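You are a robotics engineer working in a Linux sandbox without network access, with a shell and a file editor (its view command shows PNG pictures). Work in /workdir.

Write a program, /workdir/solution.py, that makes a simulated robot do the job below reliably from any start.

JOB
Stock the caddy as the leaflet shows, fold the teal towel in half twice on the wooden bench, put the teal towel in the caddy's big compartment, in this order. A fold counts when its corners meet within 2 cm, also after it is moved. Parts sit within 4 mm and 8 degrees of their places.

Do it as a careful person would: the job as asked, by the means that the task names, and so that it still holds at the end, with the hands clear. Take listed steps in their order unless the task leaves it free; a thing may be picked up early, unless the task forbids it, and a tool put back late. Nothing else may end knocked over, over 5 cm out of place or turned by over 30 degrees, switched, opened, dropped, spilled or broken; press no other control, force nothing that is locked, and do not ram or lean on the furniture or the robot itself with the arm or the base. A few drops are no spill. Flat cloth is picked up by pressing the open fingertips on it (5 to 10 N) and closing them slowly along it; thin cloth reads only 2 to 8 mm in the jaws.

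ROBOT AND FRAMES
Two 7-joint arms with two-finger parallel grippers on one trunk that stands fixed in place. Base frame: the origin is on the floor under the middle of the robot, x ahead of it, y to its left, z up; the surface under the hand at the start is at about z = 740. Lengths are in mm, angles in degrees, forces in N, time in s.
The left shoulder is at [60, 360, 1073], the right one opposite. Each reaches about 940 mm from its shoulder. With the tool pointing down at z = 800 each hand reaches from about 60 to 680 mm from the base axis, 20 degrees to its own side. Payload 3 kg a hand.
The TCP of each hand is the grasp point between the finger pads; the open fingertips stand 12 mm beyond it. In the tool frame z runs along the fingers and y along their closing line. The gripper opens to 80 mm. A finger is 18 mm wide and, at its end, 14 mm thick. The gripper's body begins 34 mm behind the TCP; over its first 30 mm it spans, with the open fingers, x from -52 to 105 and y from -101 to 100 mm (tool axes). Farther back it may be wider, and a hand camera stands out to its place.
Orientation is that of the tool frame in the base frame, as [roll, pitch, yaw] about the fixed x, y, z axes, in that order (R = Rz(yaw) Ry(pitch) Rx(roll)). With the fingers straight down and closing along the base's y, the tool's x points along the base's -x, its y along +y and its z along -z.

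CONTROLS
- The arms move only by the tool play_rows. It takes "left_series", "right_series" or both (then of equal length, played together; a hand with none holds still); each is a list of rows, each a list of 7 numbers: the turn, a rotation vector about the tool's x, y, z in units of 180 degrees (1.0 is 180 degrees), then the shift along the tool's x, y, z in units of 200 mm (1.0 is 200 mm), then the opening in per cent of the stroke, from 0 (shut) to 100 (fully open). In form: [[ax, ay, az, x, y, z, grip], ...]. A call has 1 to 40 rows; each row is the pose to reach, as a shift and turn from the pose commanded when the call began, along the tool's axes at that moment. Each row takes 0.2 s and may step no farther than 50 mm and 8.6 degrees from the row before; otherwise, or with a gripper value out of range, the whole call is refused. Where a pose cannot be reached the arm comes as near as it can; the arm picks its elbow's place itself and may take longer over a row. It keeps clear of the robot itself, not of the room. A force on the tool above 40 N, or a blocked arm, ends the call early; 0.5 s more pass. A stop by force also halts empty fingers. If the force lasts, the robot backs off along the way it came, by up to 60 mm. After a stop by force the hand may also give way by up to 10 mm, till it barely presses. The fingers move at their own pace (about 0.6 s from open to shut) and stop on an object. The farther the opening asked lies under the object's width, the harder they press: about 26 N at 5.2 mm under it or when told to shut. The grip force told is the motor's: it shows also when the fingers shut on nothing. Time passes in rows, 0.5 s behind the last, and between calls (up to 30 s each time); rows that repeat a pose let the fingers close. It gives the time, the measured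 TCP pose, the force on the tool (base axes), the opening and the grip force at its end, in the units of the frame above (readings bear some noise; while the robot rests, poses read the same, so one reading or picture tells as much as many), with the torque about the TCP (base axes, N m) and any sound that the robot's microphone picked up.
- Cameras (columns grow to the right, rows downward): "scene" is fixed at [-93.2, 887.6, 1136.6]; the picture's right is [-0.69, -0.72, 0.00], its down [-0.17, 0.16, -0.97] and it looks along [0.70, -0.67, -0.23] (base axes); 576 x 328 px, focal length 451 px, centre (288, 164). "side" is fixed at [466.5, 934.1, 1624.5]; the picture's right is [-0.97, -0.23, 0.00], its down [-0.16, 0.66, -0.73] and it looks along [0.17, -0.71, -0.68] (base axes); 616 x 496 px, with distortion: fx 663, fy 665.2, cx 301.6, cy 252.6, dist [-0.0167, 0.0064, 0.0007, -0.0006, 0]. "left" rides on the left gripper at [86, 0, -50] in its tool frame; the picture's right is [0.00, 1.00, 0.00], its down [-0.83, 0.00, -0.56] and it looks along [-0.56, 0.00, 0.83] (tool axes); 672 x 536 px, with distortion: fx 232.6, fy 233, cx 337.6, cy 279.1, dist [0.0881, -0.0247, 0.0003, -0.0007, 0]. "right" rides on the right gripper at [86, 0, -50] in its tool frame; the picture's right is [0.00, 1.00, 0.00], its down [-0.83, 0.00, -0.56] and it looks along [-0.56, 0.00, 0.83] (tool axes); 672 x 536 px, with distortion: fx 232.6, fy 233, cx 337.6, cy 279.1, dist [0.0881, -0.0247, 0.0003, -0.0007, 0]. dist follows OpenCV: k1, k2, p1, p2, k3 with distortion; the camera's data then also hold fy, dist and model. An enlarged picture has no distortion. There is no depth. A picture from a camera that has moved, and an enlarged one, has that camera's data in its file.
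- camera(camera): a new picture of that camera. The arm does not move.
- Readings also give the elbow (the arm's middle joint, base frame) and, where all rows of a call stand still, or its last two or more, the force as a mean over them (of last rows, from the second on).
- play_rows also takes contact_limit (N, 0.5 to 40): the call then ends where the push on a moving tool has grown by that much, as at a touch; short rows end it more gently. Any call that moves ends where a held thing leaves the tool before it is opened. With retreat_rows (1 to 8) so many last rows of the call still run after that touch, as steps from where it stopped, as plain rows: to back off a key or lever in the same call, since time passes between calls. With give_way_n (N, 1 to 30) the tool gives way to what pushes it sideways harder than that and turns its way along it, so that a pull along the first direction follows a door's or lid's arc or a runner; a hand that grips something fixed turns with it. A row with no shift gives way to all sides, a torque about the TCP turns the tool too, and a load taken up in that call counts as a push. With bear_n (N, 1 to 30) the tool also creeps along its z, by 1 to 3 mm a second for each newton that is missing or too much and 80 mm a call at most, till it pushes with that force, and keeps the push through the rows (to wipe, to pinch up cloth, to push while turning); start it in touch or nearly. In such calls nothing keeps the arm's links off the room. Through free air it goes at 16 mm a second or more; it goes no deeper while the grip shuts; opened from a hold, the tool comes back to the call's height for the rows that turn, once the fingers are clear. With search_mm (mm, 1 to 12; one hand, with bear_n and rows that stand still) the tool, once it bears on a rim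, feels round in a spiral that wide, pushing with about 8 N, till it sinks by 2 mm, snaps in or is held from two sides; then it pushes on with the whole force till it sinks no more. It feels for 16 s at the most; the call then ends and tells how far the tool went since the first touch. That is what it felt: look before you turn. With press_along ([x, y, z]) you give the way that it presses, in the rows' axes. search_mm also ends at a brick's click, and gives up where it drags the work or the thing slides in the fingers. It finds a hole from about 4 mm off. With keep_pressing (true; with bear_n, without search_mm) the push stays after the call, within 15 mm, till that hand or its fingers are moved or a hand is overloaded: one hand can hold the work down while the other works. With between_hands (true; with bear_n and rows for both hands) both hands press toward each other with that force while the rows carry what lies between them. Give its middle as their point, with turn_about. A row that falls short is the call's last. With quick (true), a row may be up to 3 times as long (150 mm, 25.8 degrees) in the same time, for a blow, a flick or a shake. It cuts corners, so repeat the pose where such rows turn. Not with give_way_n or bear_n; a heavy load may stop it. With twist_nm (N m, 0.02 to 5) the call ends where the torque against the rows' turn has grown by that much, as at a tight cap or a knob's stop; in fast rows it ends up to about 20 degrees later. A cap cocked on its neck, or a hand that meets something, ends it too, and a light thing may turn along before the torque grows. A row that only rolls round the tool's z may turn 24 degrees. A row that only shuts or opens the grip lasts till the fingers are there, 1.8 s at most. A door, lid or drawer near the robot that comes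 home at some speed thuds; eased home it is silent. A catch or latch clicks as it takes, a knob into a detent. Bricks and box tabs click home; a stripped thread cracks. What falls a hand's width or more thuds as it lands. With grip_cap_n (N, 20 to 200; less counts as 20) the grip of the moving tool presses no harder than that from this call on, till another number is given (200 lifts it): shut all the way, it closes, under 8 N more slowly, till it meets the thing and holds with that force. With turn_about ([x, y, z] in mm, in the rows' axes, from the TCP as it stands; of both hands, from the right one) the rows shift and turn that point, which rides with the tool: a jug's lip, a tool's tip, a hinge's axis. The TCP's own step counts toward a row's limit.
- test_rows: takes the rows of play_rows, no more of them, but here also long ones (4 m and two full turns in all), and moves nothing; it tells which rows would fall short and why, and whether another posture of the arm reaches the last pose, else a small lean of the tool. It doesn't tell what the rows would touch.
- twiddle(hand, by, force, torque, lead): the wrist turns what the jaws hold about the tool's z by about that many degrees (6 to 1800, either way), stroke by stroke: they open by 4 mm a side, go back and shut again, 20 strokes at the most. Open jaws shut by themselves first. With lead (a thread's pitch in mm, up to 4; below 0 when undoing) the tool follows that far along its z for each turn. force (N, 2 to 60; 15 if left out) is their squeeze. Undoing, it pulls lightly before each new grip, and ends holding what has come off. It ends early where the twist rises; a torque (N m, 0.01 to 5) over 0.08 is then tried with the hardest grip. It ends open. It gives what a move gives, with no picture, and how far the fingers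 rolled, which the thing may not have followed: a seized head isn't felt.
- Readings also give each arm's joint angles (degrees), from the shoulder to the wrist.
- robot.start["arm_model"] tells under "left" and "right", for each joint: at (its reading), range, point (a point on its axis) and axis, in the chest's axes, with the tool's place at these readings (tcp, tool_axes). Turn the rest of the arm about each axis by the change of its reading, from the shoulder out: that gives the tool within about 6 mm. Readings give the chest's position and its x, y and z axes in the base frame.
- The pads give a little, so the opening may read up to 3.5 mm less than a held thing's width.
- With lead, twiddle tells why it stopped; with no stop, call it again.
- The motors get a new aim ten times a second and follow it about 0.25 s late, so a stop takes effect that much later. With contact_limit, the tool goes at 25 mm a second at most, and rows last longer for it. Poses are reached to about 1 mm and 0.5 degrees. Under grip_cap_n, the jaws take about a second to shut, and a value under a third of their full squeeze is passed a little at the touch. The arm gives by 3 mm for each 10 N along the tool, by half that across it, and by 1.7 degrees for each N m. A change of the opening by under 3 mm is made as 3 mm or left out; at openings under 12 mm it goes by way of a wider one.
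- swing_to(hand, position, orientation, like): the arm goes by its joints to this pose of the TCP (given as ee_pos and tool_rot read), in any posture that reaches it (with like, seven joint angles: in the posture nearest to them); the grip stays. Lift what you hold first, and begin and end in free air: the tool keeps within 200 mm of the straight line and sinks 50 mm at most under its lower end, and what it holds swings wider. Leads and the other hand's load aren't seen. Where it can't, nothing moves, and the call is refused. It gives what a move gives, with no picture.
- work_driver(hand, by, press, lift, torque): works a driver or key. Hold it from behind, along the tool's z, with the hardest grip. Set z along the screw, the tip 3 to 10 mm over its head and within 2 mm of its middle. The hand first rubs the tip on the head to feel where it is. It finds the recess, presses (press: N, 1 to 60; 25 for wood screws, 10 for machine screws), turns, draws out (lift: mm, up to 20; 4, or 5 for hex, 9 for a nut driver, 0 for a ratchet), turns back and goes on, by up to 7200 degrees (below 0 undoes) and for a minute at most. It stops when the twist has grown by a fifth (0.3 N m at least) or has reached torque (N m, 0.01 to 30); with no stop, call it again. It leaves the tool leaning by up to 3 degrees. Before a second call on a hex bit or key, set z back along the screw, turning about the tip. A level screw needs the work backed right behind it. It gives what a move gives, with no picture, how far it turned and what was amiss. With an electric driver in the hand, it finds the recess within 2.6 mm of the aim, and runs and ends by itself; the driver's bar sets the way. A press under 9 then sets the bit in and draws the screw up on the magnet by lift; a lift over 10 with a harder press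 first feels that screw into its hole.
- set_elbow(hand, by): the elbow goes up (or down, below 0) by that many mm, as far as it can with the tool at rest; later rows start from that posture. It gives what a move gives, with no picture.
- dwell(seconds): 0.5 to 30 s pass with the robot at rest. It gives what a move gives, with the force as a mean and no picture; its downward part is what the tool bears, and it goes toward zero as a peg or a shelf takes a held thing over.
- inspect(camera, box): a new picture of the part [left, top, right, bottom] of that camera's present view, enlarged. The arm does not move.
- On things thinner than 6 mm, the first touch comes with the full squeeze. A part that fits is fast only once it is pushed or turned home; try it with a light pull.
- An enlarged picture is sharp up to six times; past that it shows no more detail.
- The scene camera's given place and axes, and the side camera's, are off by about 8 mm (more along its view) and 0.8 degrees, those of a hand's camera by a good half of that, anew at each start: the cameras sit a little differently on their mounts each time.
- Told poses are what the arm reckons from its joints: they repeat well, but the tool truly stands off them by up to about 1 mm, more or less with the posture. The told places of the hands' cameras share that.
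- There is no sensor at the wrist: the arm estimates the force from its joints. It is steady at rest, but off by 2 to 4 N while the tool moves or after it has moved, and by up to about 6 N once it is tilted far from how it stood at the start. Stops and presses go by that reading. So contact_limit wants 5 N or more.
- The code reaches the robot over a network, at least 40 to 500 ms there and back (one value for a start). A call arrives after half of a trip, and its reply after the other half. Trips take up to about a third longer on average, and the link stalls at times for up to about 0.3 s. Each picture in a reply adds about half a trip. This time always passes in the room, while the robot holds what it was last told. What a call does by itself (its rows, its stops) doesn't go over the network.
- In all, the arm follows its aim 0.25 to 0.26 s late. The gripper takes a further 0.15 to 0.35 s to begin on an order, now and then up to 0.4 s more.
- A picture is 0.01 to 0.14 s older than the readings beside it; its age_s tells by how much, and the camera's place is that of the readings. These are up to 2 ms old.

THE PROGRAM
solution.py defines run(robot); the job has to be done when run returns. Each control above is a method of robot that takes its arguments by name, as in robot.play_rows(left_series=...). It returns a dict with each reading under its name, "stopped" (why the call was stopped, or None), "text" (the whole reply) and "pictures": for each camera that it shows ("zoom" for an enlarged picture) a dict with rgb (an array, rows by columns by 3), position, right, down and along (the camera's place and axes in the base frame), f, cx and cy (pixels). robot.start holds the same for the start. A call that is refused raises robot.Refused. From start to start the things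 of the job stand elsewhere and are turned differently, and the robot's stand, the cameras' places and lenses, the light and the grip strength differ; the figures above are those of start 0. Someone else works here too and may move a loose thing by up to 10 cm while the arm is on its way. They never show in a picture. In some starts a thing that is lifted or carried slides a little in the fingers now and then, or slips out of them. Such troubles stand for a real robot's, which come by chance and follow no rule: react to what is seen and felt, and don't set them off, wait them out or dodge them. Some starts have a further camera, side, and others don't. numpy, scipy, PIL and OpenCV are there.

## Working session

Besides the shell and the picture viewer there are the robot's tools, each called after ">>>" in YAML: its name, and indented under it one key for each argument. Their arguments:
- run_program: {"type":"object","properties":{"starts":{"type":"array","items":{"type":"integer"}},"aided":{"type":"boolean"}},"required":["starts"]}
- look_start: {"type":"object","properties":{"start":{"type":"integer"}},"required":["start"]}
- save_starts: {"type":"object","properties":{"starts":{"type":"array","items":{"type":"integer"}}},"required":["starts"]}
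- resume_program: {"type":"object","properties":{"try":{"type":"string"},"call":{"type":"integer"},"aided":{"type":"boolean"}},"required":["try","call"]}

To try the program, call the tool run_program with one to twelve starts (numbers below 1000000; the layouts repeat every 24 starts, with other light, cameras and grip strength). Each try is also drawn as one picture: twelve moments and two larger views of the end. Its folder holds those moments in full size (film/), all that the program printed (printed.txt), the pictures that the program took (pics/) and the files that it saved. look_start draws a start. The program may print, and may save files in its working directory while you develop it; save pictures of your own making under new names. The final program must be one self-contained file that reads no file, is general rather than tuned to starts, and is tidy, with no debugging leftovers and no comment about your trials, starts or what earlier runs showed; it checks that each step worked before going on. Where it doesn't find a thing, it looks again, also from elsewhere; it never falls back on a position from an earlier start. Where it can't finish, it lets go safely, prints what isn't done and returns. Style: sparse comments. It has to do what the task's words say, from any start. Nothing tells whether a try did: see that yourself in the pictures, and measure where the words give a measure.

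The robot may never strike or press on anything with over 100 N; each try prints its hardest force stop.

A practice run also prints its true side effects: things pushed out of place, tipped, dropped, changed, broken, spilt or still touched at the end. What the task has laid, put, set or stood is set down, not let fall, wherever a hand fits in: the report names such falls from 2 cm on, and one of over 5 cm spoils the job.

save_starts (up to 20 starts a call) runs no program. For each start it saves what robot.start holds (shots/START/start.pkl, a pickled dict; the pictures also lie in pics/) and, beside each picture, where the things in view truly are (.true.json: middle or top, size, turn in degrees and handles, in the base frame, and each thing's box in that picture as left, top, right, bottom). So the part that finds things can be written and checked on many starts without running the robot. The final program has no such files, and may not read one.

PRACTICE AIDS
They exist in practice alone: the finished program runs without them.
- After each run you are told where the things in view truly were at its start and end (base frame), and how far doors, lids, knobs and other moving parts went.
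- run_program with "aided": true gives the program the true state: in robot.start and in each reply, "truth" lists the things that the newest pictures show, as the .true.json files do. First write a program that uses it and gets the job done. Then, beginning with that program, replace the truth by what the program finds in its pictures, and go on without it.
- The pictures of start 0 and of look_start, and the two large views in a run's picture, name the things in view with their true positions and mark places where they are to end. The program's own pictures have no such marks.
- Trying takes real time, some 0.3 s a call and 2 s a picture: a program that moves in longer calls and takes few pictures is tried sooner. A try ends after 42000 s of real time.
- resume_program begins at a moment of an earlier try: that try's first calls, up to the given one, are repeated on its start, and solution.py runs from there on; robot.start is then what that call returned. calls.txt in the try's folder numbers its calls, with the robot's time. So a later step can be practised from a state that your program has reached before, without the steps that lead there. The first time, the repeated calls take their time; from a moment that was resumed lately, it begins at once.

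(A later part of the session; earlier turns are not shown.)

```bash
cd /workdir && wc -l src/*.py && cat build.sh q19.py dev.py
```

```text
  164 src/a_core.py
  198 src/b_hands.py
  139 src/c_outline.py
  383 src/d_find.py
   69 src/e_room.py
  376 src/f_stock.py
  442 src/g_towel.py
   31 src/h_run.py
 1802 total
#!/bin/bash
# build.sh [probe.py] : src + dev + probe -> solution.py ; build.sh final : src only
if [ "$1" = final ]; then cat src/*.py > solution.py; else cat src/*.py dev.py $1 > solution.py; fi
python3 -m py_compile solution.py
_run = run
def run(robot):
    global DEV_TOWEL
    DEV_TOWEL = False
    robot = Spy(robot)
    _fs = fold_and_stow
    def fs(h, room):
        global DEV_TOWEL
        DEV_TOWEL = True; Spy.origin = np.r_[room.corner, 0]; note("STOCKING DONE"); _fs(h, room)
    globals()["fold_and_stow"] = fs
    _run(robot)
    if "teal towel" in robot.truth:
        cs = np.array(robot.truth["teal towel"]["own_corners"])
        note("GAPS", sorted(round(dist(cs[i], cs[j])) for i in range(4) for j in range(i)))


# ---------------------------------------------------------------- DEV ONLY
import time as _time
_LOG = open("log.txt", "w")
def _fmt(w):
    if isinstance(w, (np.ndarray, list, tuple)):
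        try:
            a = np.array(w, float)
            return str(np.round(a, 1 if np.abs(a).max() < 100 else 0).tolist()).replace(".0,", ",").replace(".0]", "]").replace(" ", "")
        except Exception:
            return str(w)
    return "%.1f" % w if isinstance(w, (float, np.floating)) else str(w)
class Spy:
    me = None; origin = np.zeros(3)
    def __init__(s, robot):
        s._r = robot; s.start = robot.start; s.Refused = robot.Refused; s.n = 0; s.t = robot.start.get("t", 0)
        s.truth = {t["name"]: t for t in robot.start.get("truth", [])}; Spy.me = s
    def __getattr__(s, k):
        f = getattr(s._r, k)
        def call(**kw):
            r = f(**kw); s.n += 1; s.t = r.get("t", s.t)
            if k in ("camera", "inspect"):
                for t in r.get("truth", []):
                    s.truth[t["name"]] = t
                    if t["name"] == "teal towel" and DEV_TOWEL:
                        note("  TRUTH", kw["camera"], np.array(t["own_corners"]) - Spy.origin, "top", t["top_z"], "open", str(t["lies_open"]))
            return r
        return call
DEV_TOWEL = True
def note(*words):
    s = Spy.me
    print("%3d %5.1f" % (s.n, s.t) if s else "", *map(_fmt, words), file=_LOG, flush=True)

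def dump(**kw):
    if not Spy.me.truth: return
    import pickle
    s = Spy.me; t = s.truth.get(kw["held"].colour + " " + kw["held"].kind.name); c = {"brush": 77, "bottle": 61, "jar": 24}[kw["held"].kind.name]; note("  TRUE tilt", t["tilt"], "err prior", (kw["held"].point(c) - t["centre"]) @ kw["now"].R, "fit", (kw["fine"].point(c) - t["centre"]) @ kw["now"].R, np.degrees(np.arccos(kw["fine"].axis[2])))
    out = {k: ([vars(x) for x in v] if isinstance(v, list) else {a: b for a, b in vars(v).items() if a != "kind"} if hasattr(v, "__dict__") else v) for k, v in kw.items()}
    pickle.dump((out, t), open("jaws%03d.pkl" % s.n, "wb"))
```

```bash
cd /workdir && cat src/a_core.py src/b_hands.py
```

```text
"""Stock the caddy as its leaflet shows, fold the teal towel twice and put it into the caddy."""
from copy import copy
from dataclasses import dataclass
from itertools import zip_longest

import cv2
import numpy as np
from scipy import ndimage
from scipy.optimize import least_squares
from scipy.spatial.transform import Rotation

LEFT, RIGHT = "left", "right"
SHOULDER = {LEFT: np.array([60.0, 360.0, 1073.0]), RIGHT: np.array([60.0, -360.0, 1073.0])}
BENCH_Z = 740.0
CLEAR_Z = 960.0
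OPEN = 80.0
UP = np.array([0.0, 0.0, 1.0])
CAMERA_AT = np.array([86.0, 0.0, -50.0])
CAMERA_LOOKS = np.array([-0.56, 0.0, 0.83])


class Failed(Exception):
    pass


def note(*words):
    pass


# ---------------------------------------------------------------- geometry

def unit(v):
    v = np.asarray(v, float)
    return v / max(np.linalg.norm(v), 1e-9)


def dist(a, b):
    return float(np.linalg.norm(np.asarray(a, float) - b))


def at(xy, z):
    return np.array([xy[0], xy[1], z], float)


def heading(v):
    return float(np.degrees(np.arctan2(v[1], v[0])))


def toward(angle):
    return np.array([np.cos(np.radians(angle)), np.sin(np.radians(angle))])


def leftward(v):
    return np.array([-v[1], v[0]])


def wrap(angle):
    return (angle + 180.0) % 360.0 - 180.0


def about(axis, angle):
    return Rotation.from_euler(axis, angle, degrees=True).as_matrix()


def turn_between(a, b):
    return float(np.degrees(Rotation.from_matrix(a.T @ b).magnitude()))


def tool(yaw, tilt=0.0):
    """Fingers down, camera on the side away from `yaw`; a tilt swings the fingers toward `yaw`."""
    return about("z", yaw) @ about("y", -tilt) @ np.diag([-1.0, 1.0, -1.0])


# ---------------------------------------------------------------- pictures

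class View:
    """A picture with its camera. `mount` corrects the camera's place and turn, in its own axes."""

    def __init__(self, picture, mount=None):
        self.rgb = np.ascontiguousarray(picture["rgb"][:, :, :3])
        self.told_at = np.array(picture["position"], float)
        axes = np.array([picture["right"], picture["down"], picture["along"]], float).T
        self.told_axes = Rotation.from_matrix(axes).as_matrix()
        self.f = np.array([picture["f"], picture.get("fy", picture["f"])], float)
        self.c = np.array([picture["cx"], picture["cy"]], float) - 0.5
        self.lens = np.array(picture.get("dist", np.zeros(5)), float)
        self.clear = np.ones(self.rgb.shape[:2], np.uint8)
        self.remount(np.zeros(6) if mount is None else mount)

    def remount(self, mount):
        self.eye = self.told_at + self.told_axes @ mount[:3]
        self.axes = self.told_axes @ Rotation.from_rotvec(mount[3:], degrees=True).as_matrix()

    def seen_from(self, pose):
        """The same picture, with the camera's place told in the tool's axes."""
        view = copy(self)
        view.eye, view.axes = (self.eye - pose.p) @ pose.R, pose.R.T @ self.axes
        return view

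    def project(self, points):
        q = (np.asarray(points, float) - self.eye) @ self.axes
        depth = np.maximum(q[..., 2], 1e-3)
        x, y = q[..., 0] / depth, q[..., 1] / depth
        r2 = np.minimum(x * x + y * y, 4.0)
        k1, k2, p1, p2, k3 = self.lens
        gain = 1 + r2 * (k1 + r2 * (k2 + r2 * k3))
        u = x * gain + 2 * p1 * x * y + p2 * (r2 + 2 * x * x)
        v = y * gain + p1 * (r2 + 2 * y * y) + 2 * p2 * x * y
        return np.stack([u, v], -1) * self.f + self.c

    def shows(self, points, margin=3):
        uv = self.project(points)
        ahead = (np.asarray(points) - self.eye) @ self.axes[:, 2] > 10
        return ahead & ((uv > margin) & (uv < np.array(self.rgb.shape[1::-1]) - margin)).all(-1)

    def rays(self, pixels):
        pixels = np.asarray(pixels, float)
        k = np.array([[self.f[0], 0, self.c[0]], [0, self.f[1], self.c[1]], [0, 0, 1]])
        xy = cv2.undistortPoints(pixels.reshape(-1, 1, 2), k, self.lens).reshape(-1, 2)
        d = np.column_stack([xy, np.ones(len(xy))]) @ self.axes.T
        return (d / np.linalg.norm(d, axis=1, keepdims=True)).reshape(pixels.shape[:-1] + (3,))

    def on_level(self, pixels, z):
        d = self.rays(pixels)
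        return self.eye + d * ((z - self.eye[2]) / np.minimum(d[..., 2], -1e-3))[..., None]

    def slopes(self, blur):
        soft = cv2.GaussianBlur(self.rgb.astype(np.float32), (0, 0), blur)
        return [cv2.Sobel(soft, cv2.CV_32F, k, 1 - k, scale=0.125) * self.clear[..., None] for k in (1, 0)]

    def cover(self, points):
        """Leaves the edges within these points' outline out of account."""
        cv2.fillConvexPoly(self.clear, cv2.convexHull(np.clip(self.project(points), -5000, 5000).astype(np.int32)), 0)

    def sample(self, image, points):
        uv = self.project(points).astype(np.float32)
        return cv2.remap(image, uv[..., 0], uv[..., 1], cv2.INTER_LINEAR, borderValue=0)


class Plan:
    """A grid on the bench: rows run along x, columns along y."""

    def __init__(self, low, high, pitch=1.0):
        self.low, self.pitch = np.array(low, float), pitch
        self.xy = np.stack(np.meshgrid(np.arange(low[0], high[0], pitch), np.arange(low[1], high[1], pitch),
                                       indexing="ij"), -1)

    def draw(self, view, image, z):
        return view.sample(image, np.dstack([self.xy, np.full(self.xy.shape[:2], z)]))

    def outline(self, mask):
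        contours, _ = cv2.findContours(mask.astype(np.uint8), cv2.RETR_EXTERNAL, cv2.CHAIN_APPROX_NONE)
        if not contours:
            return None
        line = max(contours, key=cv2.contourArea)[:, 0, ::-1] * self.pitch + self.low
        return line if cv2.contourArea(line.astype(np.float32), True) > 0 else line[::-1]


def tealness(rgb):
    """Above 0.5 where the picture shows the towel."""
    r, g, b = cv2.split(cv2.GaussianBlur(rgb.astype(np.float32), (0, 0), 0.7))
    green = (g - r) / (g + r + 12)
    blue = (b - g) / (b + g + 12)
    return np.clip(np.minimum(green / 0.24, np.minimum((0.17 - blue) / 0.12, (blue + 0.26) / 0.16)), 0, 1)


# ---------------------------------------------------------------- moving

class To:
    """A waypoint; what is left out stays as it was. The grip is the opening in mm."""

    def __init__(self, p=None, R=None, grip=None):
        self.p, self.R, self.grip = None if p is None else np.array(p, float), R, grip

    def after(self, last):
        return To(*(old if new is None else new for new, old in
                    ((self.p, last.p), (self.R, last.R), (self.grip, last.grip))))


TOOL = To(np.zeros(3), np.eye(3))


def between(a, b, share):
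    turn = Rotation.from_matrix(a.R.T @ b.R).as_rotvec() * share
    return To(a.p + (b.p - a.p) * share, a.R @ Rotation.from_rotvec(turn).as_matrix(), b.grip)


def wrist(hand, p, R):
    """Where the wrist stands when it is as near to the shoulder as this pose allows."""
    axis = R[:, 2]
    flange = p - 207 * axis
    back = SHOULDER[hand] - flange
    return flange + 88 * unit(back - axis * (back @ axis))


def slack(hand, p, R):
    """How much farther the arm could stretch."""
    return 712 - dist(wrist(hand, np.asarray(p, float), R), SHOULDER[hand])


def posture(hand, p, R):
    """The easiest posture of the arm at a pose: its room to the joints' ends and to full stretch, and its wrist's place."""
    roll = np.repeat(np.arange(-208, 119, 2.0), 2)
    out = -np.column_stack(toward(roll if hand == LEFT else -roll)) @ R[:, :2].T
    joint = p - 207 * R[:, 2] - 88 * out
    span = np.linalg.norm(joint - SHOULDER[hand], axis=1)
    line = (joint - SHOULDER[hand]) / span[:, None]
    a, b = line @ R[:, 2], (line * out).sum(1)
    with np.errstate(invalid="ignore"):
        cone = np.arccos((392.8 ** 2 + span ** 2 - 326.6 ** 2) / (2 * 392.8 * span)) + 0.2116
        bend = np.arctan2(b, a) + np.resize([1, -1], len(roll)) * np.arccos(np.cos(cone) / np.hypot(a, b))
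        forearm = np.outer(np.cos(bend), R[:, 2]) + np.sin(bend)[:, None] * out
        hinge = np.cross(line, forearm) / np.sin(cone)[:, None]
        twist = np.degrees(np.arccos((hinge * np.cross(out, R[:, 2])).sum(1).clip(-1, 1)))
        swing = np.degrees(np.arccos(((hinge * np.cross(UP, line)).sum(1) / np.hypot(*line.T[:2])).clip(-1, 1)))
    room = np.minimum.reduce([160 - twist, wrap(np.degrees(bend)) + 20, roll + 205, 115 - roll, 60 - swing, 716 - span])
    ease = np.nan_to_num(np.minimum(0.6 * room, 14) - swing / 15 - twist / 120, nan=-99)
    return ease.max(), joint[ease.argmax()]


def leaning(hand, p, R, most=30):
    """R, leant away from the shoulder as far as it takes to reach p."""
    out = heading(p[:2] - SHOULDER[hand][:2])
    for lean in range(0, most + 1, 3):
        leant = about("z", out) @ about("y", -lean) @ about("z", -out) @ R
        if slack(hand, p, leant) > 8:
            break
    return leant


def bearing(hand, p):
    return heading(p[:2] - SHOULDER[hand][:2])


def yaw_and_tilt(hand, p, R):
    """The angles of `tool` for this pose, the yaw taken within the turn that the wrist has."""
    middle = bearing(hand, p) + (-45 if hand == LEFT else 45)
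    yaw = middle + wrap(heading(R[:, 1]) - 90 - middle)
    return np.array([yaw, np.degrees(np.arctan2(R[:2, 2] @ toward(yaw), -R[2, 2]))])


def route(hand, start, end, height):
    """Waypoints that go up to a clear height, over (drawn in where the arm would be too short) and down.

    The hand turns while it leans least, which keeps the wrist from folding over."""
    a, b = (at(w.p, max(w.p[2], height)) for w in (start, end))
    first, last = (yaw_and_tilt(hand, w.p, w.R) for w in (start, end))
    spare = min(slack(hand, a, start.R), slack(hand, b, end.R))
    path = [To(a, start.R)] * int(a[2] > start.p[2] + 1)
    count = int(max(dist(a, b) / 120, np.abs(last - first).max() / 22)) + 1
    for share in np.arange(1, count) / count:
        yawed = share ** 0.5 if abs(last[1]) > abs(first[1]) else 1 - (1 - share) ** 0.5
        p, R = a + (b - a) * share, tool(*first + (last - first) * (yawed, share))
        while slack(hand, p, R) < min(spare + 120 * min(share, 1 - share), 40):
            p = p - at(toward(bearing(hand, p)), 0) * 4
        path.append(To(p, R))
    return path + [To(b, end.R, end.grip)] + [end] * int(b[2] > end.p[2] + 1)


def viewpoint(hand, target, far, turn=0.0, tilt=-10.0, lowest=CLEAR_Z):
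    """A pose whose camera looks at the target, more aslant where the arm is too short."""
    for lean in np.arange(tilt, 40, 5):
        R = tool(bearing(hand, target) + turn, lean)
        p = target - R @ (far * CAMERA_LOOKS + CAMERA_AT)
        p = p + R @ CAMERA_LOOKS * min(0, (lowest - p[2]) / (R[2] @ CAMERA_LOOKS))
        if slack(hand, p, R) > 25:
            break
    return To(p, R)


class Hands:
    def __init__(self, robot):
        self.robot = robot
        self.read = robot.start if "t" in robot.start else robot.dwell(seconds=0.5)
        self.grip = {h: min(self.width(h), OPEN) if self.width(h) > 12 else 0.0 for h in SHOULDER}
        self.sunk = {h: np.zeros(3) for h in SHOULDER}
        self.mount = {h: np.zeros(6) for h in SHOULDER}

    def p(self, hand):
        return np.array(self.read[hand + "_ee_pos"], float)

    def R(self, hand):
        return about("xyz", self.read[hand + "_tool_rot"])

    def width(self, hand):
        return float(self.read[hand + "_width"])

    def now(self, hand):
        return To(self.p(hand) + self.sunk[hand], self.R(hand), self.grip[hand])

    def look(self, hand):
        return View(self.robot.camera(camera=hand)["pictures"][hand], self.mount[hand])

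    def steps(self, paths, step, turn):
        last = {h: self.now(h) for h in paths}
        steps = {h: [] for h in paths}
        for k in range(max(map(len, paths.values()))):
            aim = {h: (path[k] if k < len(path) else To()).after(last[h]) for h, path in paths.items()}
            n = max(max(dist(aim[h].p, last[h].p) / step, turn_between(aim[h].R, last[h].R) / turn) for h in paths)
            n = max(int(np.ceil(n)), 1)
            for h in paths:
                steps[h] += [between(last[h], aim[h], i / n) for i in range(1, n + 1)]
            last = aim
        return steps

    def rows(self, hand, steps):
        now = self.now(hand)
        return [[float(v) for v in (*Rotation.from_matrix(now.R.T @ s.R).as_rotvec() / np.pi,
                                    *now.R.T @ (s.p - now.p) / 200, s.grip * 100 / OPEN)] for s in steps]

    def move(self, paths, step=42.0, turn=7.5, **options):
        """Plays the hands' waypoints side by side; returns why the move was stopped, or None."""
        steps = self.steps(paths, step, turn)
        total = len(next(iter(steps.values())))
        for first in range(0, total, 38):
            part = {h: s[first:first + 38] for h, s in steps.items()}
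            series = {h + "_series": self.rows(h, s) for h, s in part.items()}
            self.read = self.robot.play_rows(**series, **options)
            for h, s in part.items():
                self.grip[h] = s[-1].grip
                way = self.R(h) @ options.get("press_along", UP)
                self.sunk[h] = way * 0.33 * options.get("bear_n", 0)
            if self.read["stopped"]:
                note("stopped", self.read["stopped"])
                return self.read["stopped"]
        for h, s in steps.items():
            if not options and dist(self.p(h), s[-1].p) > 8:
                note("short", h, s[-1].p, self.p(h), self.read[h + "_joint angles"])
                return "out of reach"
        return None

    def can(self, hand, path):
        last, steps = self.now(hand), []
        for waypoint in path:
            last = waypoint.after(last)
            steps.append(last)
        reply = self.robot.test_rows(**{hand + "_series": self.rows(hand, steps)})["text"]
        if "every row" not in reply: note("test", reply[:120])
        return "every row is in reach" in reply

    def go(self, hand, *path, **options):
        return self.move({hand: list(path)}, **options)

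    def travel(self, hand, end, height=CLEAR_Z):
        stop = self.go(hand, *route(hand, self.now(hand), end, height))
        if stop:
            raise Failed(f"the {hand} hand could not go on ({stop})")

    def rise(self, hand, z, **options):
        if self.p(hand)[2] < z:
            return self.go(hand, To(at(self.p(hand), z)), **options)

    def set_grip(self, hand, grip):
        self.go(hand, *[To(grip=grip)] * 3)
        return self.width(hand)

    def swing(self, hand, pose, like):
        """Goes by the joints, through free air, into the posture nearest to `like`."""
        angles = Rotation.from_matrix(pose.R).as_euler("xyz", degrees=True)
        self.read = self.robot.swing_to(hand=hand, position=pose.p.tolist(), orientation=angles.tolist(), like=like)
        self.sunk[hand] = np.zeros(3)
        note("swing", hand, self.read[hand + "_joint angles"], self.read["stopped"])
```

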